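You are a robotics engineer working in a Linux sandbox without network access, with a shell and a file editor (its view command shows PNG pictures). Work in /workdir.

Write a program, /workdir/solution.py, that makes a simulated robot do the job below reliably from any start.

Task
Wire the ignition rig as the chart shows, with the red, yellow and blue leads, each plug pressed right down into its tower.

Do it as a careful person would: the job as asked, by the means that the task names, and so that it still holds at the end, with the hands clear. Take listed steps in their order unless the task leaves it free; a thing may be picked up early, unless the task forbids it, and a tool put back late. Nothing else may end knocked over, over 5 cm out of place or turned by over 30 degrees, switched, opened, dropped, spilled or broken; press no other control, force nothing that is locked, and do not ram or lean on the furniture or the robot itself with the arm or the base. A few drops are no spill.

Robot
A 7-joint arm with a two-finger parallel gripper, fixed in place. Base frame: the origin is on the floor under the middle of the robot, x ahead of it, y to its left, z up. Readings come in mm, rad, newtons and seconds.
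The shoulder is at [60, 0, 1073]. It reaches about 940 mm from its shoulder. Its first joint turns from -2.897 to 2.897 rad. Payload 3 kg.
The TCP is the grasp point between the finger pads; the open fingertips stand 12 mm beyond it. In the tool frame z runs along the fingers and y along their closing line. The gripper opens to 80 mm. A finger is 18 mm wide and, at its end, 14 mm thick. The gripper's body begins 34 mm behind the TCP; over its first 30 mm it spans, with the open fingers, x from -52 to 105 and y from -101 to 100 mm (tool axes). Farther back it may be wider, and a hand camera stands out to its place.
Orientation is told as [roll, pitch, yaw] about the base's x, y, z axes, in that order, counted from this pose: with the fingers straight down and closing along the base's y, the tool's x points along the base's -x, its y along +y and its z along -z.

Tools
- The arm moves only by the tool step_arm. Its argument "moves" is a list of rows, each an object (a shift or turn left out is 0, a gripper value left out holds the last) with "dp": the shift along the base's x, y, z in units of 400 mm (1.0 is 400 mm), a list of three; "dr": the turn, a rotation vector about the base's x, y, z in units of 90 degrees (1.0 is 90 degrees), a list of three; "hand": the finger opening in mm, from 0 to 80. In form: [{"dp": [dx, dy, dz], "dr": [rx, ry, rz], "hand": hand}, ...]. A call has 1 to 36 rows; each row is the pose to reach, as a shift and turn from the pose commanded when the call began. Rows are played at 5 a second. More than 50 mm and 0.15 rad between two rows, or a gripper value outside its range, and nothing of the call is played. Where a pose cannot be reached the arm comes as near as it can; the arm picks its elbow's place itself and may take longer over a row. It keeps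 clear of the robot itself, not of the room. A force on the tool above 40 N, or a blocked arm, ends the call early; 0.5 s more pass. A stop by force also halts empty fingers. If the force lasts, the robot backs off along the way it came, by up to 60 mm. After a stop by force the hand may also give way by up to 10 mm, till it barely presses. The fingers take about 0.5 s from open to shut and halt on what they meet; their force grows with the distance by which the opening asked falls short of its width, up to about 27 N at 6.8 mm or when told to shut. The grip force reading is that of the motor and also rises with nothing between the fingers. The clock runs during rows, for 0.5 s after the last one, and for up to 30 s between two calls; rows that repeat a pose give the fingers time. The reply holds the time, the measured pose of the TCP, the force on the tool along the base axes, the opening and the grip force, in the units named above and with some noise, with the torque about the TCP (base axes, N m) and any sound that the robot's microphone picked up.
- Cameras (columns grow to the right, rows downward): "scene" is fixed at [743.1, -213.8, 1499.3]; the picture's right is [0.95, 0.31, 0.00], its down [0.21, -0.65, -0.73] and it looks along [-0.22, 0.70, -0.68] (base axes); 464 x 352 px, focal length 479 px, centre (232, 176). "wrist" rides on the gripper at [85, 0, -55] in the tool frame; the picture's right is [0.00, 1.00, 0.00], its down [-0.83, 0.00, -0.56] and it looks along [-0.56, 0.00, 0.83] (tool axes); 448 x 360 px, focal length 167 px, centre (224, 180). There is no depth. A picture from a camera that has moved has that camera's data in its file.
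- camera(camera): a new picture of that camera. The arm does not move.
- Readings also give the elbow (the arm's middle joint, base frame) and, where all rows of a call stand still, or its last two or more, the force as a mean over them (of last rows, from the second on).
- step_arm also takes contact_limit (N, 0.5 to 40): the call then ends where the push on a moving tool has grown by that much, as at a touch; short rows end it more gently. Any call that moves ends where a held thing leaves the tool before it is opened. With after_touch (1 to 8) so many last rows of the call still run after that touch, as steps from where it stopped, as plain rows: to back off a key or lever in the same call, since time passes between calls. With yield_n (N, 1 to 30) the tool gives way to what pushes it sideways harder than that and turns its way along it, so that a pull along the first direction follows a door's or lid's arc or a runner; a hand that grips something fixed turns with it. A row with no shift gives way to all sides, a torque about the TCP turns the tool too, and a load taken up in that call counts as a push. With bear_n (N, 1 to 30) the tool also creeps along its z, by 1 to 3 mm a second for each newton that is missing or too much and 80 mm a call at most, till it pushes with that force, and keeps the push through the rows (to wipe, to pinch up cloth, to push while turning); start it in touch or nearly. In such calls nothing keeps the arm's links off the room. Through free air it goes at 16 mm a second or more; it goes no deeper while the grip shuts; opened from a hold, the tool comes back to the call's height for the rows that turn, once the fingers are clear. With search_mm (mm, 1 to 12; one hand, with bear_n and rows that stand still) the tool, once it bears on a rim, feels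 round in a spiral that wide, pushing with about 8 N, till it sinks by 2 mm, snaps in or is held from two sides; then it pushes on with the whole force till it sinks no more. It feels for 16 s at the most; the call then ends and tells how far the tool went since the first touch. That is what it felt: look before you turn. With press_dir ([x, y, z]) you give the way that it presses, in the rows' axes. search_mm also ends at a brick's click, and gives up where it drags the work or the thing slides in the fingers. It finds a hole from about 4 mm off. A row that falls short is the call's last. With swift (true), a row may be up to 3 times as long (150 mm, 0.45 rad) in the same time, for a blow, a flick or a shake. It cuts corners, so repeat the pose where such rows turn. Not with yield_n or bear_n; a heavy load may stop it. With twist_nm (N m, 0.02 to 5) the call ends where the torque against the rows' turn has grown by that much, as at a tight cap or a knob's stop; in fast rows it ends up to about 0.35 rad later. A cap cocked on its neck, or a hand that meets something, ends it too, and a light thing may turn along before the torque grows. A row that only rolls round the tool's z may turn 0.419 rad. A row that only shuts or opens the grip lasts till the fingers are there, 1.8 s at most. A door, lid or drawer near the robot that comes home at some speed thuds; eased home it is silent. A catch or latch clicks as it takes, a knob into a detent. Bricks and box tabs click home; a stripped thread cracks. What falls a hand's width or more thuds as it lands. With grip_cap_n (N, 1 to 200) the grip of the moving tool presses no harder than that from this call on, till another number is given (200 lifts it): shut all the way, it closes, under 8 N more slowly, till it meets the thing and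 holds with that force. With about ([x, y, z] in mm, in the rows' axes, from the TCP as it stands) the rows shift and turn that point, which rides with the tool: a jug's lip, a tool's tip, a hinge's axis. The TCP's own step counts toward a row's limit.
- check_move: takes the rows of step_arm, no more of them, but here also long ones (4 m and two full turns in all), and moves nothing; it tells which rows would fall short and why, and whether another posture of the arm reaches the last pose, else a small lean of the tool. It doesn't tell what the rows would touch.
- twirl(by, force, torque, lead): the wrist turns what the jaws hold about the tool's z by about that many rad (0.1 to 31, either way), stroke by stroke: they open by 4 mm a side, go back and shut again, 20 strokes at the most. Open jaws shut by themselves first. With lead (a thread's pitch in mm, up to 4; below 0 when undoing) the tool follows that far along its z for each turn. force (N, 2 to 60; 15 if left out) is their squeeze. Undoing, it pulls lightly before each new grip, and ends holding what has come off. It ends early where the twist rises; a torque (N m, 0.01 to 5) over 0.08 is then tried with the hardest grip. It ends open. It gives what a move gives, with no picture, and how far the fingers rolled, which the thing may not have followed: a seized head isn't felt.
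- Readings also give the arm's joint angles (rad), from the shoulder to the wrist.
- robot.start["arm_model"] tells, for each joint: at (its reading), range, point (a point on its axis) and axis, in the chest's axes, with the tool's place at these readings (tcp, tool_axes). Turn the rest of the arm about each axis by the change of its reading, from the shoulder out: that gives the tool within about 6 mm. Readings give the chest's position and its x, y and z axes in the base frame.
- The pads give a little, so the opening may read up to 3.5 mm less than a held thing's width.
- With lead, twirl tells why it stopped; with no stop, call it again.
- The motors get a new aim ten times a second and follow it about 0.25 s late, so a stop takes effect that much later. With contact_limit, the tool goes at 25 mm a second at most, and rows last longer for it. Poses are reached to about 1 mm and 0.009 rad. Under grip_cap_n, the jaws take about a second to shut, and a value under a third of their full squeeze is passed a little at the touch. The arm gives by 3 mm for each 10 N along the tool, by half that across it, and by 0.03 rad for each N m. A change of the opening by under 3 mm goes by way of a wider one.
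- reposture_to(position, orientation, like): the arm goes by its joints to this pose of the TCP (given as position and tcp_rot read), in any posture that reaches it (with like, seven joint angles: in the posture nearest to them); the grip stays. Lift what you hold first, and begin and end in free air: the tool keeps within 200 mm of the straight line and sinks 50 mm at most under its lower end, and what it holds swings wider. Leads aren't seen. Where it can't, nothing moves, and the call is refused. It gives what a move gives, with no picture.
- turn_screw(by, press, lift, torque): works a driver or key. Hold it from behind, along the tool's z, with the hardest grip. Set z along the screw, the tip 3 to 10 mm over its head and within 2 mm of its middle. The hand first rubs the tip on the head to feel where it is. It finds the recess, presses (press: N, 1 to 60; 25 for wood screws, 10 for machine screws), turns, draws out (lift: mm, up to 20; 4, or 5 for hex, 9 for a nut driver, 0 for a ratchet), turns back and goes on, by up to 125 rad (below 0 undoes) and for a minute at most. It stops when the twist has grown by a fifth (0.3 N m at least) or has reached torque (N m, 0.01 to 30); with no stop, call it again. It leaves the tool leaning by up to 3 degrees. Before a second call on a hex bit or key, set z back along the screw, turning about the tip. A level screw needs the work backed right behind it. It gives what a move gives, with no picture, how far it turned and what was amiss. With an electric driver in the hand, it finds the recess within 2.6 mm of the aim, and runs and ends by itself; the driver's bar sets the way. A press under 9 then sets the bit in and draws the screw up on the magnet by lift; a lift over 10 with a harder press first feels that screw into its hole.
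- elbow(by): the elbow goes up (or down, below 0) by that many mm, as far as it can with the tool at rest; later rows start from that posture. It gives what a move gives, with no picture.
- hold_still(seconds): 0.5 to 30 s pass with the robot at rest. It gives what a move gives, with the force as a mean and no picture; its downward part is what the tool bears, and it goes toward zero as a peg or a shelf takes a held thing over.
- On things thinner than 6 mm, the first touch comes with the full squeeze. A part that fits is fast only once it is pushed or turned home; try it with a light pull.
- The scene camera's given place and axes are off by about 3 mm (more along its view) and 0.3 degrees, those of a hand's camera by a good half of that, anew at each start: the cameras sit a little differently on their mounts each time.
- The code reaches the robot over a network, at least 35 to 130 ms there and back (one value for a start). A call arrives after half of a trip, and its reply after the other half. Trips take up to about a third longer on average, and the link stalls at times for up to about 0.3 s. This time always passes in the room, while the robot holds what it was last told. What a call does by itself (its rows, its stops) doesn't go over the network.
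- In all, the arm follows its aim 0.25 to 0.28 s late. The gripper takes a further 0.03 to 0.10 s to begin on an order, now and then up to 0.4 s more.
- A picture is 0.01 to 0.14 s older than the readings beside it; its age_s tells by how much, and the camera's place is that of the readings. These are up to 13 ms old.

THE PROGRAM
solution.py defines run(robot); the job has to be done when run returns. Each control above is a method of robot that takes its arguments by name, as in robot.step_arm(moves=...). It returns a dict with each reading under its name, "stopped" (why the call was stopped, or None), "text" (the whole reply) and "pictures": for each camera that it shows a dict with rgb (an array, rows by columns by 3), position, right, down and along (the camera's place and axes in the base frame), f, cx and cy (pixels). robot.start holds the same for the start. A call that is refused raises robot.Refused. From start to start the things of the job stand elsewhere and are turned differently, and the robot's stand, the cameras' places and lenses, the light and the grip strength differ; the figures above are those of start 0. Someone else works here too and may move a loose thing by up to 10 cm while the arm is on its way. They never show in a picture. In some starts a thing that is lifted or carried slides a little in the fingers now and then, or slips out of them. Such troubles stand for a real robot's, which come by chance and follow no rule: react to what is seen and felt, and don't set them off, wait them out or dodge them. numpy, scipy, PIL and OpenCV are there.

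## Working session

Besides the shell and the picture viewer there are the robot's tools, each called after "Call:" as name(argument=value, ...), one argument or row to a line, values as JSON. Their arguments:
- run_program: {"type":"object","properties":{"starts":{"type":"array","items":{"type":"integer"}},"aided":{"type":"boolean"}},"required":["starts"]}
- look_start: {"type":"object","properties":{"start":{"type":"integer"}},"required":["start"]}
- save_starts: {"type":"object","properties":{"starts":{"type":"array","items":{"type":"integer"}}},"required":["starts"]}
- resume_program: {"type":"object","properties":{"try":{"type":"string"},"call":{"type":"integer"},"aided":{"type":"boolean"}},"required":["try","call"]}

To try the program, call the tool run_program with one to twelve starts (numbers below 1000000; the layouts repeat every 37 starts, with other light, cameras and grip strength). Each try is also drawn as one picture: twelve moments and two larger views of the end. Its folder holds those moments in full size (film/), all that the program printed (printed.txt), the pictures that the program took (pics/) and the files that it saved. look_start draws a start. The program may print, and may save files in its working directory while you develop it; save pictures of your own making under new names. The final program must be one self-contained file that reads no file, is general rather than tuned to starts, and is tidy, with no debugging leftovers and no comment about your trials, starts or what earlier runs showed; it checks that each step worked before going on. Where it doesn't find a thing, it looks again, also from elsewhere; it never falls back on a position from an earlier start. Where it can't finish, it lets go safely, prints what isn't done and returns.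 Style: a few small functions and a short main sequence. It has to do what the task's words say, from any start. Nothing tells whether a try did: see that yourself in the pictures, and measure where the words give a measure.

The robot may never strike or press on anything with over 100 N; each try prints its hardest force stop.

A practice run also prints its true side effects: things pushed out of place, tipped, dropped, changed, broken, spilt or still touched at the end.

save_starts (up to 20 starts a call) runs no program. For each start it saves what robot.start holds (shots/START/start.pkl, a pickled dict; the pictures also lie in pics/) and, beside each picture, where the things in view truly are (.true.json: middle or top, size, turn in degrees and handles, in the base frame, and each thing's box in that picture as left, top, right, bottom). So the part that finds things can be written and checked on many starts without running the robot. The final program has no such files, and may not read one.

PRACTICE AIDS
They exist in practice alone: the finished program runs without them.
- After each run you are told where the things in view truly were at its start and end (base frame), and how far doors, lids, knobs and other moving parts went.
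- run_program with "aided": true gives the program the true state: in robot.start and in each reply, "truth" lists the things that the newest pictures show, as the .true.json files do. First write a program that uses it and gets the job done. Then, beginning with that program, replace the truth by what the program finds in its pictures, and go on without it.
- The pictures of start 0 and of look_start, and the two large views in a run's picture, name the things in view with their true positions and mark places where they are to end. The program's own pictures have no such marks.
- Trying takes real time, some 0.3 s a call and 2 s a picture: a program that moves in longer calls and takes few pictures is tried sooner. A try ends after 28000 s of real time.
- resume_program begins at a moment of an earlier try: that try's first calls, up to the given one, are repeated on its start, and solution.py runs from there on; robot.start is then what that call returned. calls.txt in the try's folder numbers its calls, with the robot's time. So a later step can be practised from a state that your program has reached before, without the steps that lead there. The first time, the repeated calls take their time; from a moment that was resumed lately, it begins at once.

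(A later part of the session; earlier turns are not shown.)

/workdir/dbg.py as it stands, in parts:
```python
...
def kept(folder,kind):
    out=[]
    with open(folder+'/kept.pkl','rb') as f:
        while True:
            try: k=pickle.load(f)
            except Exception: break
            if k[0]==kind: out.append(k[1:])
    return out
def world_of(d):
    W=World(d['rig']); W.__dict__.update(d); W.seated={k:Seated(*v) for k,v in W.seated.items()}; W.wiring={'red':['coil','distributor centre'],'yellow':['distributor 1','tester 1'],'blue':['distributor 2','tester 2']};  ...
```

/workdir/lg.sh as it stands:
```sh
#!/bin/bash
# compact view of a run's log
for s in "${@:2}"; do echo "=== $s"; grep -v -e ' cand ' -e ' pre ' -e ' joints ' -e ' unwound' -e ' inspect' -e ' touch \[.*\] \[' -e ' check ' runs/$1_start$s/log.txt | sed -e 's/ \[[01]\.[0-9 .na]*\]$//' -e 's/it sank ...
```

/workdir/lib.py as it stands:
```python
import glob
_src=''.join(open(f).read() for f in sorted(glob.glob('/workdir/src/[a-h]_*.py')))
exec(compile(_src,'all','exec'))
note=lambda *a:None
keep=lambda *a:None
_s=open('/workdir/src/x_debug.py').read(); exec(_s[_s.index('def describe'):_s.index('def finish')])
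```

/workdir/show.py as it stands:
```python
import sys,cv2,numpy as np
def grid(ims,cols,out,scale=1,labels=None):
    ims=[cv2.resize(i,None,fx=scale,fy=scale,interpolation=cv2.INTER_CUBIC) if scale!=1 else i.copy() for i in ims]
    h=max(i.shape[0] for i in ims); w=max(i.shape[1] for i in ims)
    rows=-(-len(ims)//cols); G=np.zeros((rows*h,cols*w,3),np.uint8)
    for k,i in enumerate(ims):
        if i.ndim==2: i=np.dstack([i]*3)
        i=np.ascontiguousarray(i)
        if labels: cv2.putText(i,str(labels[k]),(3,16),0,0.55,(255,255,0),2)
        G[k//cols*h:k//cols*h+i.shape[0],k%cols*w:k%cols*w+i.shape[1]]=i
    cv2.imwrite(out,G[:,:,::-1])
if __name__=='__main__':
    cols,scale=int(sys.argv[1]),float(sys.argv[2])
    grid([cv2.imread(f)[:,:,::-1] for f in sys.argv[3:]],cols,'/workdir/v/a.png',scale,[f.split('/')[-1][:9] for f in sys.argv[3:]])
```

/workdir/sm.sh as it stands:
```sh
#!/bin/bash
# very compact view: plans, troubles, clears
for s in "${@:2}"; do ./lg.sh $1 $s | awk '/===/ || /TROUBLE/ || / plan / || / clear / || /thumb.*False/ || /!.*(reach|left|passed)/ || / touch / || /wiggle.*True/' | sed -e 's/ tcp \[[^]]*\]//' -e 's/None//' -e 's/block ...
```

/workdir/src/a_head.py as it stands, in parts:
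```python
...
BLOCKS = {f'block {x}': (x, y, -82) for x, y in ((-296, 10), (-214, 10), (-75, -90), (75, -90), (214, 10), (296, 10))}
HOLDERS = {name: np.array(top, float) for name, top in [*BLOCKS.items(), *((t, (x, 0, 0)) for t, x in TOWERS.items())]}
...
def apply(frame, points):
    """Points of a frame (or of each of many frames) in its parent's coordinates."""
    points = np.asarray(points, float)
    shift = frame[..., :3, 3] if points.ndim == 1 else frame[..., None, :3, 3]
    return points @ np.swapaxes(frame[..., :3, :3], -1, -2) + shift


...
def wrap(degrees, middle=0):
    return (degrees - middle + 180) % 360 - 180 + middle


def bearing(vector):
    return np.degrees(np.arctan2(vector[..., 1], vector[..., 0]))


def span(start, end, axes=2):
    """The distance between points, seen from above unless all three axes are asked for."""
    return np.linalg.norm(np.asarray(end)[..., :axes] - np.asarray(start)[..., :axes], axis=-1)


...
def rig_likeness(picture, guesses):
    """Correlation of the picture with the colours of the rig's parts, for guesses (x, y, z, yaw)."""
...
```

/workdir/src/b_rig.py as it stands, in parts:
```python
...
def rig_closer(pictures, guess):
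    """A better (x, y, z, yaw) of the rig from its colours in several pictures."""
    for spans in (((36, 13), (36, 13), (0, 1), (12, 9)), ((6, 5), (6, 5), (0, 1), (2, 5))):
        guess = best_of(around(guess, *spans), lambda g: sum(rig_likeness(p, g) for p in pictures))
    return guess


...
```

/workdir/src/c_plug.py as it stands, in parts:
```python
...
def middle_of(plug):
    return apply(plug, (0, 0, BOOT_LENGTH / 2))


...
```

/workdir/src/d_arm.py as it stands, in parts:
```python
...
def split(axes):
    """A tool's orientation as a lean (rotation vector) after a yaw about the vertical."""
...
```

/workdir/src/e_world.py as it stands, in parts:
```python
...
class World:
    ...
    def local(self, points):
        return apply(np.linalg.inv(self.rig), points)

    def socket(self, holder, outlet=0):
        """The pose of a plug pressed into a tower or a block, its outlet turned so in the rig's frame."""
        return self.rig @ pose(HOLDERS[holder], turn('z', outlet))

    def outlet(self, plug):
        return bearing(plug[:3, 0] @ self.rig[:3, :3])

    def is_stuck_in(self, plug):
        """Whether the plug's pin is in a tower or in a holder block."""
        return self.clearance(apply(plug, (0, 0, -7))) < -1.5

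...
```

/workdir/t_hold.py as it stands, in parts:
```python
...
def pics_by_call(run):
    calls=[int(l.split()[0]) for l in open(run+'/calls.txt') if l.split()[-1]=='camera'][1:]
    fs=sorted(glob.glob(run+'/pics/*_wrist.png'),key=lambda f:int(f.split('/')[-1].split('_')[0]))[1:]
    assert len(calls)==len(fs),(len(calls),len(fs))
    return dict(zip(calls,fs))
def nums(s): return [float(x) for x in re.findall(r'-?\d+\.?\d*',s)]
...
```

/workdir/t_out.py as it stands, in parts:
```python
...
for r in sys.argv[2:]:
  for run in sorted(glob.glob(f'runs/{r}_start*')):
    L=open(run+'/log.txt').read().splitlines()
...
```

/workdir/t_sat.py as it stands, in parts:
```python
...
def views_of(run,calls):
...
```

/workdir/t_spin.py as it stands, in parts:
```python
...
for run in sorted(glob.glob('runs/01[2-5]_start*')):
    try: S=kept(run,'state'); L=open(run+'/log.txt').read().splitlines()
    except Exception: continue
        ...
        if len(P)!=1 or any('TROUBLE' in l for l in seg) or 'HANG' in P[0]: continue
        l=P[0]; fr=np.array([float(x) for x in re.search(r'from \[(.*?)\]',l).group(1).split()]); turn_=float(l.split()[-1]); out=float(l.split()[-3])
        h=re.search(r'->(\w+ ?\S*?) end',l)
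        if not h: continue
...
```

View /workdir/v/a.png

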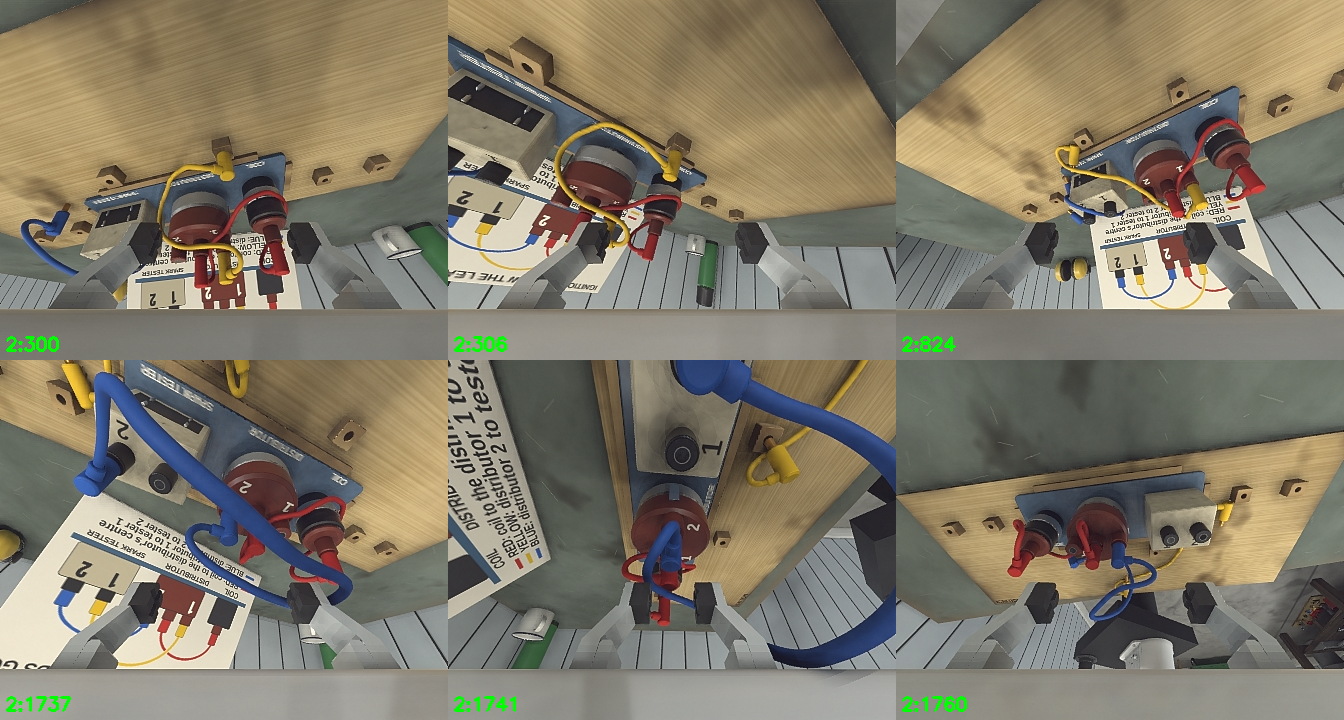

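```bash
cd /workdir; cat > t_park.py <<'E'
from dbg import *
import re,sys,collections
ok=collections.Counter()
for run in sorted(sum((glob.glob(f'runs/{r}_start*') for r in sys.argv[1:]),[])):
    try: S=kept(run,'state'); L=open(run+'/log.txt').read().splitlines()
    except Exception: continue
    for (k,d,_),(k2,d2,_) in zip(S,S[1:]):
        if d['colour']!=d2['colour']: continue
        W=world_of(d['world'])
        seg=[l for l in L if k<int(l.split()[0])<k2]; P=[l for l in seg if l.split()[1]=='plan']
        if len(P)!=1 or any('TROUBLE' in l for l in seg): continue
        l=P[0]; fr=np.array([float(x) for x in re.search(r'from \[(.*?)\]',l).group(1).split()]); turn_=float(l.split()[-1]); out=float(l.split()[-3])
        h=re.search(r'->(\w+ ?\S*?) end',l).group(1); goal=HOLDERS[h]
        parked=lambda P,m:[q for q in P if span(W.local(q[:3,3]),m)<10 and q[2,2]>.9]
        if h in BLOCKS:
            q=parked(d2['loose'],goal); ok['into',h,bool(q)]+=1
            if not q: print(run[5:],k,'did not stay in',h,'HANG' in l,'turn',turn_)
            continue
        for p in d['loose']:
            m=W.local(p[:3,3])
            if p[2,2]>.9 and W.is_stuck_in(p) and span(m,fr)>30:
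                b=min(BLOCKS,key=lambda b:span(BLOCKS[b],m)); q=parked(d2['loose'],m); ok[b,h[::6]+h[-1],bool(q)]+=1
                if not q: print(run[5:],k,'came out of',b,h,'out',out,'turn',turn_,'swing',round(wrap(bearing(goal-m)-bearing(fr-m))),'own out',round(W.outlet(p)))
print(sorted(ok.items()))
E
python3 t_park.py 014 015 016; ./sm.sh 016 47 | grep -v ' ! ' | head -48
```

```text
014_start11 98 did not stay in block -214 True turn 151.0
=== 47
43 R ->b-214 4.6 [-229 102 -86] spin 0 lean 30 pl 34 o 60 turn -44
84 R ->b-214 HANG 38.1 [-214 12 -65] spin 0 lean 30 pl 26 o -150 turn 149
129 R ->dcentre 0.2 [-262 -57 -69] spin 0 lean 15 pl 15 o 100 turn 50
179 R ->coil 1.1 [-214 12 -65] spin -180 lean 15 pl 11 o 60 turn 219
237 clear Y (100, -158, -79) held 10 off -> (-2, -162, -63) over -44 tilt 122->45 lean 35->47 turn 15
298 clear Y (-229, -142, -88) held 10 off -> (159, -146, -58) over -51 tilt 100->15 lean 40->45 turn -142
375 clear Y (80, -282, -111) held 34 off -> (11, -149, -64) over -32 tilt 0->5 lean 20->15 turn -27
426 clear Y (-36, -260, -106) held 40 off -> (21, -162, -83) over -23 tilt 88->72 lean 0->33 turn -4
477 clear Y (-25, -167, -91) held 27 off -> (219, -156, -79) over -41 tilt 87->64 lean 15->21 turn 42
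528 clear Y (83, -265, -106) held 34 off -> (154, -162, -78) over -24 tilt 89->59 lean 25->21 turn -12
626 clear Y (-232, 95, -87) held 53 off -> (-260, -74, -64) over -11 tilt 0->5 lean 20->15 turn 34
671 Y ->t1 46.0 [-261 -17 -88] spin 74 lean 60 pl 45 o 100 turn -10
729 Y t1->d1 17.0 [82 1 16] spin 0 lean 15 pl 14 o -140 turn 122
786 clear Y (7, -182, -92) held 27 off -> (18, -158, -67) over -30 tilt 91->26 lean 20->47 turn -9
846 clear Y (1, -182, -91) held 30 off -> (16, -152, -67) over -38 tilt 93->23 lean 40->33 turn 23
893 Y ->t1 51.1 [ 79 -187 -88] spin -84 lean 60 pl 15 o 50 turn -177
914 thumb t1 False -4.7 [ 0 -1 0]
957 clear Y (41, -77, -71) held 30 off -> (9, -165, -42) over 38 tilt 147->61 lean 42->45 turn 6
1017 clear Y (17, -108, -87) held 32 off -> (12, -156, -67) over -28 tilt 75->23 lean 20->33 turn 16
1071 Y d1->b214 HANG 50.4 [-48 1 16] spin 0 lean 0 pl 3 o -180 turn -38
1125 B ->b296 31.9 [235 106 -88] spin 0 lean 45 pl 38 o -140 turn -36
1130 touch [ -4.9 1.8 -13.7]
1132 !! fingers met something beside the lead
1168 B ->b296 41.0 [237 107 -87] spin 0 lean 45 pl 35 o -140 turn -32
1173 touch [ 1.9 0.1 -4.8]
1175 !! fingers met something beside the lead
1212 B ->b296 47.0 [236 107 -87] spin -180 lean 45 pl 35 o -130 turn -22
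1217 touch [ -0.7 -1.5 -39 ]
1219 !! fingers met something beside the lead
1262 clear B (156, 115, -90) held 73 off -> (188, -63, -66) over 60 tilt 44->22 lean 20->15 turn 3
1307 B ->b296 42.1 [302 -84 -89] spin 89 lean 60 pl 17 o 150 turn 8
1322 !! plug did not go in
1365 clear B (188, 92, -100) held 63 off -> (75, -142, -74) over 76 tilt 72->46 lean 15->21 turn 55
1410 B ->d2 34.1 [ 171 -165 -92] spin -83 lean 60 pl 30 o -140 turn 15
1469 B d2->b214 HANG 52.3 [14 1 17] spin 0 lean 0 pl 2 o -140 turn 6
1524 B ->d2 10.4 [ 102 -151 -76] spin 30 lean 30 pl 24 o 110 turn 52
1575 B ->t2 0.9 [217 13 -65] spin 0 lean 15 pl 12 o 120 turn -93
1625 Y ->b214 14.1 [ 138 -129 -81] spin -164 lean 30 pl 25 o 140 turn -103
1684 clear Y (249, -131, -88) held 29 off -> (122, -155, -58) over -35 tilt 75->33 lean 0->47 turn -62
1728 Y ->d1 8.2 [ 156 -111 -71] spin 0 lean 0 pl 25 o 170 turn 95
1739 !! lead caught on something or slipped out
1775 Y ->b214 4.6 [212 15 -60] spin 0 lean 30 pl 19 o 130 turn -1
1828 Y ->b214 HANG 46.1 [214 13 -64] spin 15 lean 30 pl 23 o 140 turn 10
1882 Y ->b75 53.9 [ 223 -170 -88] spin -92 lean 60 pl 16 o 50 turn -122
1935 Y ->d1 8.1 [ 76 -89 -65] spin 0 lean 15 pl 19 o 170 turn 63
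1946 !! lead caught on something or slipped outTraceback (most recent call last):
  File "/workdir/t_park.py", line 13, in <module>
    h=re.search(r'->(\w+ ?\S*?) end',l).group(1); goal=HOLDERS[h]
                                                       ~~~~~~~^^^
KeyError: 'block 290'
```

```bash
cd /workdir; python3 t_park.py 016; ./sm.sh 016 37 44 23 | grep -v ' ! ' | cut -c1-110
```

```text
016_start2 776 came out of block 214 distributor 1 out 50.0 turn -13.0 swing -119 own out 153
016_start2 1251 did not stay in block 75 False turn -78.0
016_start2 1349 did not stay in block 75 False turn -112.0
016_start2 1403 did not stay in block 75 False turn -81.0
016_start2 1515 did not stay in block 75 False turn -23.0
016_start2 1821 did not stay in block -214 False turn -34.0
016_start23 710 came out of block 75 distributor 2 out -140.0 turn 181.0 swing 152 own out 45
016_start47 1818 did not stay in block 214 True turn 10.0
[(('block -214', 'dbce', True), 11), (('block -75', 'db11', True), 5), (('block -75', 't 1', True), 8), (('block 214', 'db11', False), 1), (('block 214', 'db22', True), 10), (('block 214', 't 2', True), 2), (('block 296', 'db22', True), 1), (('block 296', 't 2', True), 1), (('block 75', 'db11', True), 4), (('block 75', 'db22', False), 1), (('block 75', 't 1', True), 1), (('into', 'block -214', False), 1), (('into', 'block -214', True), 9), (('into', 'block -75', True), 7), (('into', 'block 214', False), 1), (('into', 'block 214', True), 15), (('into', 'block 296', True), 3), (('into', 'block 75', False), 4), (('into', 'block 75', True), 4)]
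=== 37
50 clear R (-241, 112, -103) held 65 off -> (-248, -102, -61) over 20 tilt 79->45 lean 0->33 turn 131
90 clear R (-237, -46, -82) held 32 off -> (-241, -87, -77) over -32 tilt 175->162 lean 0->15 turn 17
128 clear R (-254, -80, -81) held 10 off -> (-231, -66, -78) over -43 tilt 153->75 lean 48->30 turn 17
166 clear R (-311, 97, -99) held 83 off -> (-29, -182, -101) over 75 tilt 119->73 lean 25->21 turn -183
200 R ->b-75 28.3 [-15 -39 -2] spin -248 lean 60 pl 59 o 130 turn -58
204 !! plug is not where it was seen
230 R ->b-75 35.6 [-15 -39 -2] spin -247 lean 60 pl 58 o 130 turn -58
234 !! plug is not where it was seen
260 R ->b-75 43.5 [-15 -39 -2] spin -247 lean 60 pl 58 o 130 turn -58
264 !! plug is not where it was seen
295 clear R (-65, -164, -83) held 13 off -> (-133, -93, -73) over -17 tilt 135->60 lean 51->33 turn -47
359 clear R (30, -80, -93) held 37 off -> (-260, -136, -65) over 14 tilt 0->5 lean 20->15 turn -168
399 clear R (-229, -14, -82) held 12 off -> (-30, -134, -77) over 39 tilt 147->89 lean 27->33 turn -153
462 clear R (-177, -151, -81) held 81 off -> (-43, -123, -34) over 48 tilt 160->87 lean 42->33 turn -73
507 R ->b-75 30.0 [ 36 -199 -87] spin -87 lean 60 pl 12 o -60 turn 129
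562 R ->b-75 2.5 [ -77 -100 -53] spin 0 lean 15 pl 29 o -100 turn -1
616 R ->b-214 HANG 50.2 [-75 -89 -65] spin 0 lean 15 pl 14 o -150 turn -50
659 R ->dcentre 5.0 [-211 -113 -70] spin 0 lean 0 pl 18 o 100 turn -137
710 Y ->d1 16.0 [-205 -84 -87] spin 80 lean 60 pl 11 o -40 turn -31
768 Y ->t1 1.2 [ 77 -90 -65] spin 0 lean 15 pl 17 o -110 turn -15
819 B ->b296 14.1 [258 49 -76] spin -180 lean 45 pl 25 o 60 turn -5
872 B ->t2 29.9 [136 102 -90] spin 0 lean 60 pl 16 o -100 turn 27
923 B ->d2 2.0 [296 8 -65] spin -180 lean 15 pl 17 o -40 turn -81
979 clear R (-216, 9, -66) held 20 off -> (-141, -150, -64) over -13 tilt 6->4 lean 40->30 turn 103
1031 clear R (-215, 8, -65) held 36 off -> (-18, -150, -65) over 111 tilt 7->7 lean 15->15 turn 104
1077 R ->coil 13.5 [-210 -121 -88] spin -254 lean 75 pl 1 o 80 turn 105
1098 thumb coil False -5.2 [-0 -1 -0]
1142 clear R (-129, 121, -102) held 58 off -> (6, -158, -76) over 127 tilt 75->54 lean 25->21 turn 184
1193 clear R (-72, -112, -92) held 57 off -> (36, -176, -69) over -11 tilt 90->36 lean 40->15 turn 41
1238 R ->coil 49.0 [ -10 -101 -92] spin 80 lean 60 pl 30 o 10 turn -149
=== 44
77 clear R (-295, 33, -89) held 42 off -> (-272, -121, -67) over -24 tilt 78->60 lean 0->21 turn -122
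110 R ->dcentre 35.3 [-284 -116 -88] spin -83 lean 60 pl 14 o -70 turn -88
170 R dcentre->b-214 HANG 43.9 [-16 -0 16] spin -180 lean 15 pl 16 o -10 turn 61
213 R ->dcentre 9.8 [-299 -146 -76] spin -180 lean 0 pl 35 o 100 turn 108
264 R ->coil 9.1 [-214 12 -66] spin -210 lean 30 pl 23 o 70 turn -23
316 Y ->b75 14.3 [ 115 -110 -79] spin -182 lean 30 pl 26 o 70 turn 138
370 Y ->d1 17.2 [-123 -135 -82] spin 4 lean 45 pl 29 o -150 turn 2
435 clear Y (77, -89, -64) held 25 off -> (10, -136, -65) over -12 tilt 7->3 lean 20->15 turn -66
480 Y ->t1 0.4 [ 69 -234 -83] spin 0 lean 0 pl 2 o -120 turn 20
530 B ->b296 23.3 [326 81 -88] spin -255 lean 45 pl 11 o 10 turn -3
584 B ->b214 HANG 34.1 [295 8 -64] spin 0 lean 15 pl 17 o 160 turn 157
640 B ->t2 21.3 [ 256 -188 -88] spin -86 lean 75 pl 2 o 80 turn -172
699 B t2->d2 1.3 [122 1 16] spin 0 lean 0 pl 2 o 40 turn -65
750 B ->t2 0.6 [215 8 -65] spin 0 lean 30 pl 30 o 100 turn 107
=== 23
50 clear R (-257, 65, -69) held 27 off -> (-141, -153, -64) over 4 tilt 7->10 lean 25->21 turn 123
84 R ->dcentre 6.4 [-162 -47 -69] spin 0 lean 15 pl 38 o 100 turn -34
134 R ->coil 1.6 [-213 12 -64] spin -180 lean 15 pl 17 o 50 turn 100
193 Y ->d1 16.5 [-179 -24 -70] spin -210 lean 30 pl 12 o -120 turn -209
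211 !! plug did not go in
260 Y ->d1 14.3 [ 214 -275 -101] spin -170 lean 30 pl 38 o -150 turn 69
318 clear Y (77, -87, -64) held 40 off -> (-4, -149, -65) over -21 tilt 8->3 lean 20->15 turn -17
363 Y d1->b214 HANG 46.8 [-47 -1 18] spin 0 lean 15 pl 13 o -130 turn 22
368 touch [-0.6 -1.6 -7.6]
370 !! fingers met something beside the lead
413 clear Y (-82, -201, -83) held 10 off -> (7, -138, -57) over -46 tilt 133->45 lean 43->45 turn 28
464 clear Y (37, -199, -83) held 10 off -> (13, -138, -57) over -46 tilt 133->45 lean 45->45 turn -49
511 Y ->t1 37.1 [ 20 -152 -90] spin 82 lean 60 pl 36 o 80 turn 78
570 Y t1->t1 1.1 [82 1 17] spin 0 lean 15 pl 15 o -110 turn 135
622 B ->b75 27.5 [151 129 -87] spin -165 lean 60 pl 30 o 50 turn -2
627 touch [ 5.5 -4 -9.4]
629 !! fingers met something beside the lead
666 B ->b75 35.4 [152 129 -87] spin -165 lean 60 pl 30 o 50 turn -2
720 B ->d2 9.4 [ 142 -123 -69] spin 0 lean 30 pl 31 o -140 turn 181
779 clear B (-8, -95, -88) held 60 off -> (191, -188, -64) over 128 tilt 74->7 lean 42->33 turn 13
826 B ->t2 27.7 [ 122 -114 -92] spin -87 lean 75 pl 15 o 90 turn -89
```

```bash
cd /workdir; cat > t_hang.py <<'E'
from dbg import *
import re,sys
tilt=lambda p: round(np.degrees(np.arccos(np.clip(p[2,2],-1,1))))
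for run in sorted(sum((glob.glob(f'runs/{r}_start*') for r in sys.argv[1:]),[]),key=lambda r:int(r.split('start')[1])%37):
    try: S=kept(run,'state'); L=open(run+'/log.txt').read().splitlines()
    except Exception: continue
    first={}
    for (k,d,_),(k2,d2,_) in zip(S,S[1:]):
        c=d['colour']
        if c not in first and len(d['loose'])==2:
            A,B=d['loose']; r=[(np.linalg.inv(a)@b) for a,b in ((A,B),(B,A))]
            first[c]=f"t{tilt(A)},{tilt(B)} rel{tilt(r[0])} "+' '.join(f"{bearing(apply(x,(0,0,26))):.0f}/{np.hypot(*apply(x,(0,0,26))[:2]):.0f}/{apply(x,(0,0,26))[2]-26:.0f}" for x in r)
        seg=[l for l in L if k<int(l.split()[0])<k2]; P=[l for l in seg if l.split()[1]=='plan']
        if len(P)!=1 or any('TROUBLE' in l for l in seg) or 'HANG' not in P[0] or d2['colour']!=c: continue
        W=world_of(d['world']); l=P[0]; out=float(l.split()[-3]); goal=HOLDERS[re.search(r'->(\w+ ?\S*?) end',l).group(1).replace('290','296')]
        end=np.array([float(x) for x in re.search(r'end \[(.*?)\]',l).group(1).split()])
        Q=sorted(d2['loose'],key=lambda q:span(W.local(q[:3,3]),goal)); res=''
        if len(Q)==2:
            b=W.local(middle_of(Q[1])); res=f"A t{tilt(Q[0])} spun{wrap(W.outlet(Q[0])-out):.0f} B t{tilt(Q[1])} roll{np.degrees(np.arctan2(Q[1][2,1],Q[1][2,2])):.0f} at {wrap(bearing(b-goal)-W.outlet(Q[0])):.0f}/{span(b,goal):.0f} off{span(b,end):.0f}"
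        print(int(run.split('start')[1])%37,run[5:8],k,c[0],'|',first.get(c),'| aim',f'{wrap(bearing(end-goal[:2])-out):.0f}/{span(end,goal):.0f}','|',res)
E
python3 t_hang.py 012 013 014 015 016
```

```text
0 016 606 r | t79,82 rel32 11/59/47 -71/31/-69 | aim 29/117 | A t5 spun-9 B t19 roll17 at 70/123 off68
1 014 71 r | t8,15 rel7 -57/195/-3 -27/195/12 | aim -57/131 | A t3 spun-18 B t2 roll1 at -31/190 off63
2 016 645 y | t46,53 rel12 78/253/-25 -169/254/-16 | aim 68/147 | A t3 spun-23 B t168 roll-168 at 91/248 off102
2 016 722 y | t46,53 rel12 78/253/-25 -169/254/-16 | aim 127/146 | A t9 spun-17 B t43 roll14 at 149/246 off101
2 016 827 y | t46,53 rel12 78/253/-25 -169/254/-16 | aim -57/164 | A t4 spun17 B t90 roll90 at -63/205 off54
2 016 1094 y | t46,53 rel12 78/253/-25 -169/254/-16 | aim -80/106 | A t5 spun6 B t90 roll90 at -56/215 off135
6 015 600 y | t90,83 rel9 -180/219/-30 2/220/7 | aim 73/130 | A t3 spun-12 B t89 roll88 at 77/199 off73
6 015 728 y | t90,83 rel9 -180/219/-30 2/220/7 | aim 153/152 | A t4 spun5 B t167 roll168 at 176/85 off87
6 015 823 y | t90,83 rel9 -180/219/-30 2/220/7 | aim -115/161 | A t6 spun1 B t55 roll53 at -118/169 off9
7 016 160 r | t43,75 rel55 60/90/-76 148/65/98 | aim -92/148 | A t4 spun93 B t45 roll45 at 158/177 off55
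7 016 574 b | t33,36 rel38 -159/184/-73 170/190/-53 | aim 127/121 | A t5 spun-18 B t79 roll-79 at 140/202 off83
10 015 74 r | t32,28 rel11 -5/104/29 63/100/-40 | aim 119/163 | A t0 spun13 B t50 roll-46 at 79/121 off77
10 015 1044 b | t30,3 rel28 -64/44/31 42/53/-7 | aim -3/112 | A t5 spun-4 B t44 roll43 at -109/176 off238
10 016 74 r | t32,28 rel11 -6/104/30 64/100/-40 | aim 43/105 | A t5 spun-38 B t1 roll-0 at 62/82 off38
10 016 1459 b | t53,38 rel37 51/55/-60 -50/78/22 | aim 46/145 | A t1 spun24 B t43 roll-43 at -9/196 off104
10 016 1818 y | t103,119 rel18 171/242/-22 -141/243/-7 | aim 140/117 | A t29 spun17 B t77 roll-77 at 116/180 off66
11 014 98 r | None | aim 37/134 | A t24 spun-44 B t24 roll-22 at 71/175 off48
12 015 74 r | t46,6 rel44 -0/150/59 135/156/-40 | aim 105/110 | A t1 spun-14 B t67 roll-65 at 100/203 off106
12 015 164 r | t46,6 rel44 -0/150/59 135/156/-40 | aim 132/152 | A t4 spun-7 B t41 roll-37 at 109/176 off88
14 015 76 r | t76,50 rel52 48/51/-92 -6/100/33 | aim -38/116 | 
14 015 144 r | t76,50 rel52 48/51/-92 -6/100/33 | aim 63/105 | A t27 spun62 B t43 roll-41 at -24/170 off86
19 015 245 y | t50,75 rel27 -52/248/25 169/248/20 | aim -120/175 | A t5 spun9 B t92 roll-92 at -101/197 off91
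19 015 300 y | t50,75 rel27 -52/248/25 169/248/20 | aim -126/166 | A t5 spun-6 B t74 roll-73 at -88/241 off133
20 016 458 b | t50,7 rel47 -12/167/-126 118/209/-0 | aim 77/121 | A t2 spun-26 B t65 roll-65 at 106/234 off114
22 014 348 b | t19,5 rel15 -93/197/-58 -16/205/11 | aim -60/117 | A t16 spun-16 B t90 roll86 at -18/152 off69
24 014 165 r | t7,4 rel7 -154/86/-4 150/86/-5 | aim -146/146 | A t3 spun35 B t91 roll-91 at 172/180 off40
24 014 205 r | t7,4 rel7 -154/86/-4 150/86/-5 | aim 175/119 | A t3 spun16 B t88 roll-86 at 161/141 off22
24 014 245 r | t7,4 rel7 -154/86/-4 150/86/-5 | aim 163/131 | A t2 spun4 B t85 roll-81 at 162/145 off16
24 014 302 r | t7,4 rel7 -154/86/-4 150/86/-5 | aim 119/117 | A t2 spun-4 B t90 roll-90 at 138/99 off33
27 014 301 b | t20,7 rel14 12/154/30 -66/156/-20 | aim 39/132 | A t2 spun12 B t43 roll-38 at 18/191 off65
```

```bash
cd /workdir; cat > t_seat.py <<'E'
from t_sat import *
rows=[]; mv=[]
for run in sorted(sum((glob.glob(f'runs/{r}_start*') for r in sys.argv[1:]),[])):
    L=open(run+'/log.txt').read().splitlines(); S=kept(run,'state'); W=world_of(S[0][1]['world'])
    for i,l in enumerate(L):
        w=l.split()
        if w[1]=='plan' and 'block' not in l.split('->')[1][:8]:
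            t=re.search(r'->(\w+ ?\S*?) end',l).group(1); seg=[]
            for m in L[i+1:]:
                if ' joints ' in m: break
                seg.append(m)
            s=[m for m in seg if ' search ' in m]; nxt=[x for x in S if x[0]>int(w[0])]
            if not s or not nxt or any('TROUBLE' in m for m in seg): continue
            T=[x for x in nxt[0][2] if 'plug' in x['name'] and span(x['centre'],W.socket(t)[:3,3])<9]
            if T: rows.append((nums(s[0])[3],any('thumb' in m for m in seg),T[0]['centre'][2],W.rig[2,3]))
R=np.array(rows); print(len(R))
for th in (0,1):
    for z in sorted(set(R[:,2])):
        k=(R[:,1]==th)&(R[:,2]==z)
        if k.any(): print('thumb',th,'z',z,k.sum(),np.percentile(R[k,0],(0,25,50,75,100)))
E
python3 t_seat.py 015 016
cat > t_move.py <<'E'
from t_sat import *
out=[]
for run in sorted(glob.glob('runs/016_start*')):
    L=open(run+'/log.txt').read().splitlines(); W=world_of(kept(run,'state')[0][1]['world']); P=sorted(pics_by_call(run))
    calls=sorted({int(l.split()[0]) for l in L if ' inspect ' in l}); g=np.r_[W.rig[:3,3],bearing(W.rig[:3,0])]
    for c in calls[::4]+calls[-1:]+([1760] if run.endswith('t2') else []):
        pics=views_of(run,[k for k in P if k<=c][-4:]); b=rig_closer(pics,g); lk=np.mean([rig_likeness(p,np.array([g,b])) for p in pics],0)
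        out.append((*(b-g),*lk))
        if lk[1]-lk[0]>.04: print(run,c,(b-g),lk)
O=np.array(out); print(len(O)); print(np.percentile(abs(O),(5,50,90,95),axis=0))
E
python3 t_move.py
```

```text
143
thumb 0 z 864.0 103 [-3.  -0.7 -0.4  0.   7.4]
thumb 0 z 865.0 5 [-1.2 -0.8  0.   0.6  0.8]
thumb 0 z 866.0 2 [0.8 1.  1.2 1.4 1.6]
thumb 1 z 864.0 30 [-0.6  2.   2.9  4.   9.6]
thumb 1 z 865.0 2 [4.3  4.47 4.65 4.83 5.  ]
thumb 1 z 868.0 1 [4.5 4.5 4.5 4.5 4.5]
runs/016_start18 115 [6. 6. 0. 1.] [0.41 0.46]
runs/016_start18 337 [0. 6. 0. 4.] [0.41 0.47]
runs/016_start18 544 [0. 9. 0. 3.] [0.33 0.4 ]
runs/016_start18 595 [-3.  9.  0.  3.] [0.33 0.38]
runs/016_start2 279 [ 3.  0.  0. -1.] [0.36 0.41]
runs/016_start2 479 [ 3.  3.  0. -1.] [0.36 0.41]
runs/016_start2 1139 [-3.  6.  0.  1.] [0.42 0.46]
runs/016_start2 1760 [-36.   6.   0.  -1.] [0.05 0.33]
runs/016_start2 1760 [-36.   6.   0.  -1.] [0.05 0.33]
runs/016_start2 1760 [-36.   6.   0.  -1.] [0.05 0.33]
runs/016_start23 341 [-6.  6.  0.  0.] [0.41 0.48]
runs/016_start23 548 [-3.  6.  0.  2.] [0.4  0.45]
runs/016_start23 751 [-3.  6.  0. -1.] [0.34 0.38]
runs/016_start23 864 [-3.  9.  0.  0.] [0.32 0.37]
runs/016_start28 328 [-3.  9.  0. -1.] [0.42 0.46]
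runs/016_start29 321 [-6.  6.  0.  2.] [0.4  0.44]
runs/016_start34 80 [6. 3. 0. 3.] [0.44 0.48]
runs/016_start34 283 [6. 6. 0. 3.] [0.42 0.48]Traceback (most recent call last):
  File "/workdir/t_move.py", line 7, in <module>
    pics=views_of(run,[k for k in P if k<=c][-4:]); b=rig_closer(pics,g); lk=np.mean([rig_likeness(p,np.array([g,b])) for p in pics],0)
  File "/workdir/t_sat.py", line 3, in views_of
    s=int(run.split('start')[1]); st=pickle.load(open(f'shots/{s}/start.pkl','rb'))
                                                 ~~~~^^^^^^^^^^^^^^^^^^^^^^^^^^^^^
FileNotFoundError: [Errno 2] No such file or directory: 'shots/37/start.pkl'
```

```bash
cd /workdir; ls; wc -l src/*; cat build.sh; cat src/a_head.py src/d_arm.py
```

```text
ba.py
base.py
build.sh
cases.pkl
dbg.py
e1.py
e2.py
ed.py
f_new.pkl
f_old.pkl
geo.py
holds.pkl
lg.sh
lib.py
mont.py
pics
pv.py
rigs.pkl
rigs9.pkl
runs
shots
show.py
sm.sh
solution.py
src
src_old1
src_old2
src_old3
start0
sumclose.py
t_cases.py
t_chart.py
t_clear.py
t_close.py
t_col.py
t_col2.py
t_data.py
t_f2.py
t_fail.py
t_find.py
t_hand.py
t_hand2.py
t_hang.py
t_hold.py
t_jobs.py
t_land.py
t_mc.py
t_move.py
t_none.py
t_out.py
t_park.py
t_plan.py
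t_plug.py
t_rig.py
t_rig2.py
t_rig3.py
t_rig4.py
t_rig5.py
t_sat.py
t_seat.py
t_spin.py
t_stats.py
t_stats2.py
t_why.py
v
  149 src/a_head.py
   91 src/b_rig.py
  250 src/c_plug.py
  138 src/d_arm.py
  225 src/e_world.py
  273 src/f_plan.py
  227 src/g_act.py
  129 src/h_main.py
   21 src/x_collect.py
   71 src/x_debug.py
   24 src/y_exp1.py
 1598 total
#!/bin/bash
cd /workdir
if [ "$1" = final ]; then cat src/[a-h]_*.py | grep -v '#DBG' > solution.py; else cat src/[a-h]_*.py src/x_debug.py > solution.py; fi
python3 -c "import ast;ast.parse(open('solution.py').read())" && wc -l solution.py
"""Wires the ignition rig: finds each plug with the hand camera and presses it into its tower.

Lengths are in mm and angles in degrees. A pose is a 4 x 4 matrix. The rig's frame has x along the
row of towers (coil to tester), y towards the chart and z = 0 at the towers' tops. A plug's frame
has its origin where the pin leaves the boot, z up the boot and x along the cable's outlet.
"""
import copy
from collections import deque, namedtuple
from contextlib import suppress
from itertools import islice

import cv2
import numpy as np
from scipy import ndimage
from scipy.optimize import least_squares, minimize
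from scipy.sparse.csgraph import dijkstra
from scipy.spatial.distance import cdist
from scipy.spatial.transform import Rotation

TOWERS = {'coil': -112, 'distributor 1': -47, 'distributor centre': -16, 'distributor 2': 15,
          'tester 1': 82, 'tester 2': 122}
BOARD, BENCH = -100, -114
USUAL_TOWER_HEIGHT = 855
CHART_SLOPE = 63
# Where the chart draws the plug on each of the towers, from the middle of its lower edge.
CHART_PLUGS = [(x, 185, 0) for x in (-133, -54, -17, 21, 102, 151)]
BLOCKS = {f'block {x}': (x, y, -82) for x, y in ((-296, 10), (-214, 10), (-75, -90), (75, -90), (214, 10), (296, 10))}
HOLDERS = {name: np.array(top, float) for name, top in [*BLOCKS.items(), *((t, (x, 0, 0)) for t, x in TOWERS.items())]}

# Solids of the rig and its board: (x, y, half length, half width, corner radius, top).
BOARD_SOLID = (0, -75, 360, 155, 0, BOARD)
SOLIDS = np.array(
    [(x, 0, 10, 10, 10, 0) for x in TOWERS.values()]
    + [(-112, 0, 26, 26, 26, -23), (-16, 0, 43, 43, 43, -20), (103, 0, 41, 32, 0, -20),
       (0, 0, 155, 55, 0, -94), (0, 0, 120, 67, 0, -90), (0, 0, 167, 32, 0, -90), BOARD_SOLID]
    + [(x, y, 11, 11, 0, top) for x, y, top in BLOCKS.values()],
    float)

SHOULDER = np.array([60., 0, 1073])
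DOWN = np.diag([-1., 1, -1])


# ---------------------------------------------------------------- geometry

def turn(axis, degrees):
    """Rotation matrices about 'x', 'y' or 'z'."""
    return Rotation.from_rotvec(np.multiply.outer(np.radians(degrees), np.eye(3)['xyz'.index(axis)])).as_matrix()


def pose(place=(0, 0, 0), axes=np.eye(3)):
    place = np.asarray(place, float)
    result = np.zeros(np.broadcast_shapes(place.shape[:-1], axes.shape[:-2]) + (4, 4))
    result[..., :3, :3], result[..., :3, 3], result[..., 3, 3] = axes, place, 1
    return result


def apply(frame, points):
    """Points of a frame (or of each of many frames) in its parent's coordinates."""
    points = np.asarray(points, float)
    shift = frame[..., :3, 3] if points.ndim == 1 else frame[..., None, :3, 3]
    return points @ np.swapaxes(frame[..., :3, :3], -1, -2) + shift


def grid(*axes):
    return np.stack(np.meshgrid(*axes, indexing='ij'), -1).reshape(-1, len(axes)).astype(float)


def ring(radius, count, z=0):
    a = np.arange(count) * 2 * np.pi / count
    return np.stack([radius * np.cos(a), radius * np.sin(a), np.full(count, float(z))], 1)


def wrap(degrees, middle=0):
    return (degrees - middle + 180) % 360 - 180 + middle


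def bearing(vector):
    return np.degrees(np.arctan2(vector[..., 1], vector[..., 0]))


def span(start, end, axes=2):
    """The distance between points, seen from above unless all three axes are asked for."""
    return np.linalg.norm(np.asarray(end)[..., :axes] - np.asarray(start)[..., :axes], axis=-1)


def farthest(points, start):
    return points[span(start, points).argmax()]


def lift(heights):
    return pose(np.multiply.outer(heights, (0, 0, 1)))


def project(picture, points):
    """Pixel columns, rows and depths of points given in the base frame."""
    axes = np.array([picture['right'], picture['down'], picture['along']])
    local = (points - picture['position']) @ axes.T
    depth = np.maximum(local[..., 2], 1)
    return (picture['cx'] - .5 + picture['f'] * local[..., 0] / depth,
            picture['cy'] - .5 + picture['f'] * local[..., 1] / depth, depth)


def sample(image, column, row, outside=0.):
    """The image's values between pixels."""
    return ndimage.map_coordinates(image, [row, column], order=1, cval=outside)


# ---------------------------------------------------------------- finding the rig

def log_colours(rgb):
    """Redness, blueness and (weighted down) brightness: light and colour cast only shift them."""
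    r, g, b = np.moveaxis(np.log(np.asarray(rgb, np.float32) + 8), -1, 0)
    return np.stack([r - g, b - g, .3 * g])


def rig_frames(guesses):
    return pose(guesses[..., :3], turn('z', guesses[..., 3]))


def rig_likeness(picture, guesses):
    """Correlation of the picture with the colours of the rig's parts, for guesses (x, y, z, yaw)."""
    maroon, cream, steel_blue, wood = (120, 58, 54), (190, 180, 155), (75, 92, 120), (175, 142, 98)
    parts = [(np.vstack([ring(33, 12, -20), ring(15, 6, -20)]) + (-16, 0, 0), maroon),
             (ring(11, 6, -20) + (-112, 0, 0), maroon),
             (grid([70, 86, 103, 120, 136], [-24, 24], [-20]), cream),
             (grid([-145, -75, 45], [-45, 45], [-94]), steel_blue),
             (grid(np.arange(-140, 141, 28), [-44], [-94]), steel_blue),
             (grid(np.arange(-180, 181, 60), [-190, -130, -76], [BOARD]), wood),
             (grid([-250, -185, 185, 250], [-30, 50], [BOARD]), wood)]
    points = np.vstack([p for p, _ in parts])
    wanted = log_colours(np.vstack([np.tile(c, (len(p), 1)) for p, c in parts]))
    wanted -= wanted.mean(1, keepdims=True)
    column, row, _ = project(picture, apply(rig_frames(guesses), points))
    seen = np.stack([sample(plane, column, row) for plane in log_colours(picture['rgb'])], 1)
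    seen -= seen.mean(2, keepdims=True)
    return (seen * wanted).sum((1, 2)) / np.linalg.norm(wanted) / (np.linalg.norm(seen, axis=(1, 2)) + .1)


def rig_roughly(picture):
    """The best guess (x, y, z, yaw) of the rig in one picture and its likeness."""
    places = grid(np.arange(-300, 950, 12), np.arange(-950, 950, 12), [USUAL_TOWER_HEIGHT])
    redness = cv2.GaussianBlur(log_colours(picture['rgb'])[0], (0, 0), 4)
    places = places[np.argsort(-sample(redness, *project(picture, places - (0, 0, 20))[:2], -1))[:250]]
    yaws = np.arange(0, 360, 6)
    guesses = np.array([[*(p + shift), yaw] for yaw, shift in zip(yaws, turn('z', yaws) @ (16, 0, 0)) for p in places])
    best = guesses[rig_likeness(picture, guesses).argmax()]
    guesses = best + grid(np.arange(-14, 15, 2), np.arange(-14, 15, 2), [0], np.arange(-6, 7))
    likeness = rig_likeness(picture, guesses)
    return guesses[likeness.argmax()], likeness.max()


# ---------------------------------------------------------------- the arm

class Trouble(Exception):
    """A step did not work out."""


def split(axes):
    """A tool's orientation as a lean (rotation vector) after a yaw about the vertical."""
    z = axes[..., :, 2]
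    across = np.cross((0, 0, -1), z)
    size = np.linalg.norm(across, axis=-1, keepdims=True)
    lean = across / np.maximum(size, 1e-9) * np.arctan2(size, -z[..., 2:])
    return lean, bearing((Rotation.from_rotvec(-lean).as_matrix() @ axes @ DOWN)[..., :, 0])


def wrist_yaw(tool):
    """The tool's yaw, unwrapped so that it can be interpolated within the last joint's range."""
    return wrap(split(tool[..., :3, :3])[1], bearing(apply(tool, (0, 0, -207)) - SHOULDER) + 45)


def strain(tool):
    """Zero where the arm reaches a pose with ease, above one where it can't."""
    flange = apply(tool, (0, 0, -207)) - SHOULDER
    along = (flange * tool[..., :3, 2]).sum(-1)
    stretch = np.hypot(np.sqrt((flange ** 2).sum(-1) - along ** 2) - 88, along)
    twist = abs(wrist_yaw(tool) - bearing(flange) - 45)
    return np.maximum.reduce([(stretch - 680) / 32, (300 - stretch) / 50, (twist - 130) / 25, 0 * twist])


def between(start, end, step):
    """Poses from start (left out) to end, at most step mm and step / 3 rad per 100 apart."""
    ends = np.array([[*t[:3, 3], *split(t[:3, :3])[0], wrist_yaw(t)] for t in (start, end)])
    change = ends[1] - ends[0]
    angle = np.linalg.norm(change[3:6]) + np.radians(abs(change[6]))
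    count = int(max(np.linalg.norm(change[:3]) / step, angle / min(.13, step * .006))) + 1
    rows = np.linspace(*ends, count + 1)[1:]
    return list(pose(rows[:, :3], Rotation.from_rotvec(rows[:, 3:6]).as_matrix() @ turn('z', rows[:, 6]) @ DOWN))


def at_height(tool, height):
    """The tool's pose raised to at least this height."""
    return lift(max(0, height - tool[2, 3])) @ tool


def within_reach(tool):
    """The tool's pose, drawn in towards the shoulder as far as the arm needs."""
    inward = (SHOULDER - tool[:3, 3]) * (1, 1, 0)
    tools = pose(np.outer(np.linspace(0, .4, 25), inward)) @ tool
    return tools[np.maximum(strain(tools), .1).argmin()]


class Arm:
    """Moves the tool through absolute poses and keeps the newest readings."""

    def __init__(self, robot):
        self.robot, self.reading = robot, robot.start
        self.aim = self.tool
        self.camera_shift = np.zeros(3)
        self.heard = []

    @property
    def tool(self):
        axes = Rotation.from_euler('xyz', self.reading['tcp_rot']).as_matrix() @ DOWN
        return pose(self.reading['position'], axes)

    def is_at(self, goal):
        return span(self.tool[:3, 3], goal[:3, 3], 3) < 4 and abs(self.tool[:3, :3] - goal[:3, :3]).max() < .04

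    def has_heard(self, sound):
        """Whether the sound came since this was last asked."""
        heard = any(sound in line for line in self.heard)
        self.heard = [line for line in self.heard if sound not in line]
        return heard

    def rows(self, poses):
        """The poses as shifts and turns from the aim; the turns run on smoothly past half a circle."""
        rows, last = [], np.zeros(3)
        for tool in poses:
            short = Rotation.from_matrix(tool[:3, :3] @ self.aim[:3, :3].T).as_rotvec() / (np.pi / 2)
            long = short * (1 - 4 / max(np.linalg.norm(short), 1e-9))
            last = min(short, long, key=lambda way: np.linalg.norm(way - last))
            rows.append({'dp': ((tool[:3, 3] - self.aim[:3, 3]) / 400).tolist(), 'dr': last.tolist()})
        return rows

    def route(self, goals, step):
        poses = [self.aim]
        for goal in goals:
            poses += between(poses[-1], goal, step)
        return poses[1:]

    def play(self, poses, hand=None, **options):
        """One call of step_arm; true if it ran to its end."""
        rows = [row if hand is None else dict(row, hand=hand) for row in self.rows(poses)]
        try:
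            self.reading = self.robot.step_arm(moves=rows, **options)
        except self.robot.Refused as refusal:
            note('REFUSED', refusal)  #DBG
            return False
        self.heard += [line for line in self.reading['text'].splitlines() if line.startswith('heard')]
        astray = np.linalg.norm(self.tool[:3, 3] - poses[-1][:3, 3]) > 5
        self.aim = self.tool if self.reading['stopped'] or astray else poses[-1]
        return not self.reading['stopped']

    def move(self, *goals, step=30, **options):
        poses = self.route(goals, step)
        while poses and self.play(poses[:36], **options):
            poses = self.route(poses[36:37], step) + poses[37:]
        return not poses

    def set_fingers(self, opening):
        self.aim = self.tool
        self.play([self.aim] * 2, hand=opening)
        self.aim = self.tool

    def unwind(self):
        """Brings the arm back into its plain posture, with the tool high in free air."""
        azimuth = np.radians(bearing(self.tool[:3, 3] - SHOULDER))
        joints = [azimuth, .3, 0, 1.8, 0, 1.2, azimuth - np.radians(wrist_yaw(self.tool))]
        with suppress(self.robot.Refused):
            self.reading = self.robot.reposture_to(position=list(self.reading['position']),
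                                                   orientation=list(self.reading['tcp_rot']), like=joints)
        self.aim = self.tool

    def reaches(self, *goals):
        """Whether the arm can go through these poses."""
        poses = self.route(goals, 40)
        poses = [poses[i] for i in np.unique(np.linspace(0, len(poses) - 1, 36).round().astype(int))]
        with suppress(self.robot.Refused):
            answer = self.robot.check_move(moves=self.rows(poses))
            note('check', answer['text'][-200:]) if 'would fall short: row' in answer['text'] else None  #DBG
            return 'would fall short: row' not in answer['text']
        return False

    def picture(self):
        picture = self.robot.camera(camera='wrist')['pictures']['wrist']
        return shifted(dict(picture, tool=self.tool, opening=self.reading['gripper_width']), self.camera_shift)
```

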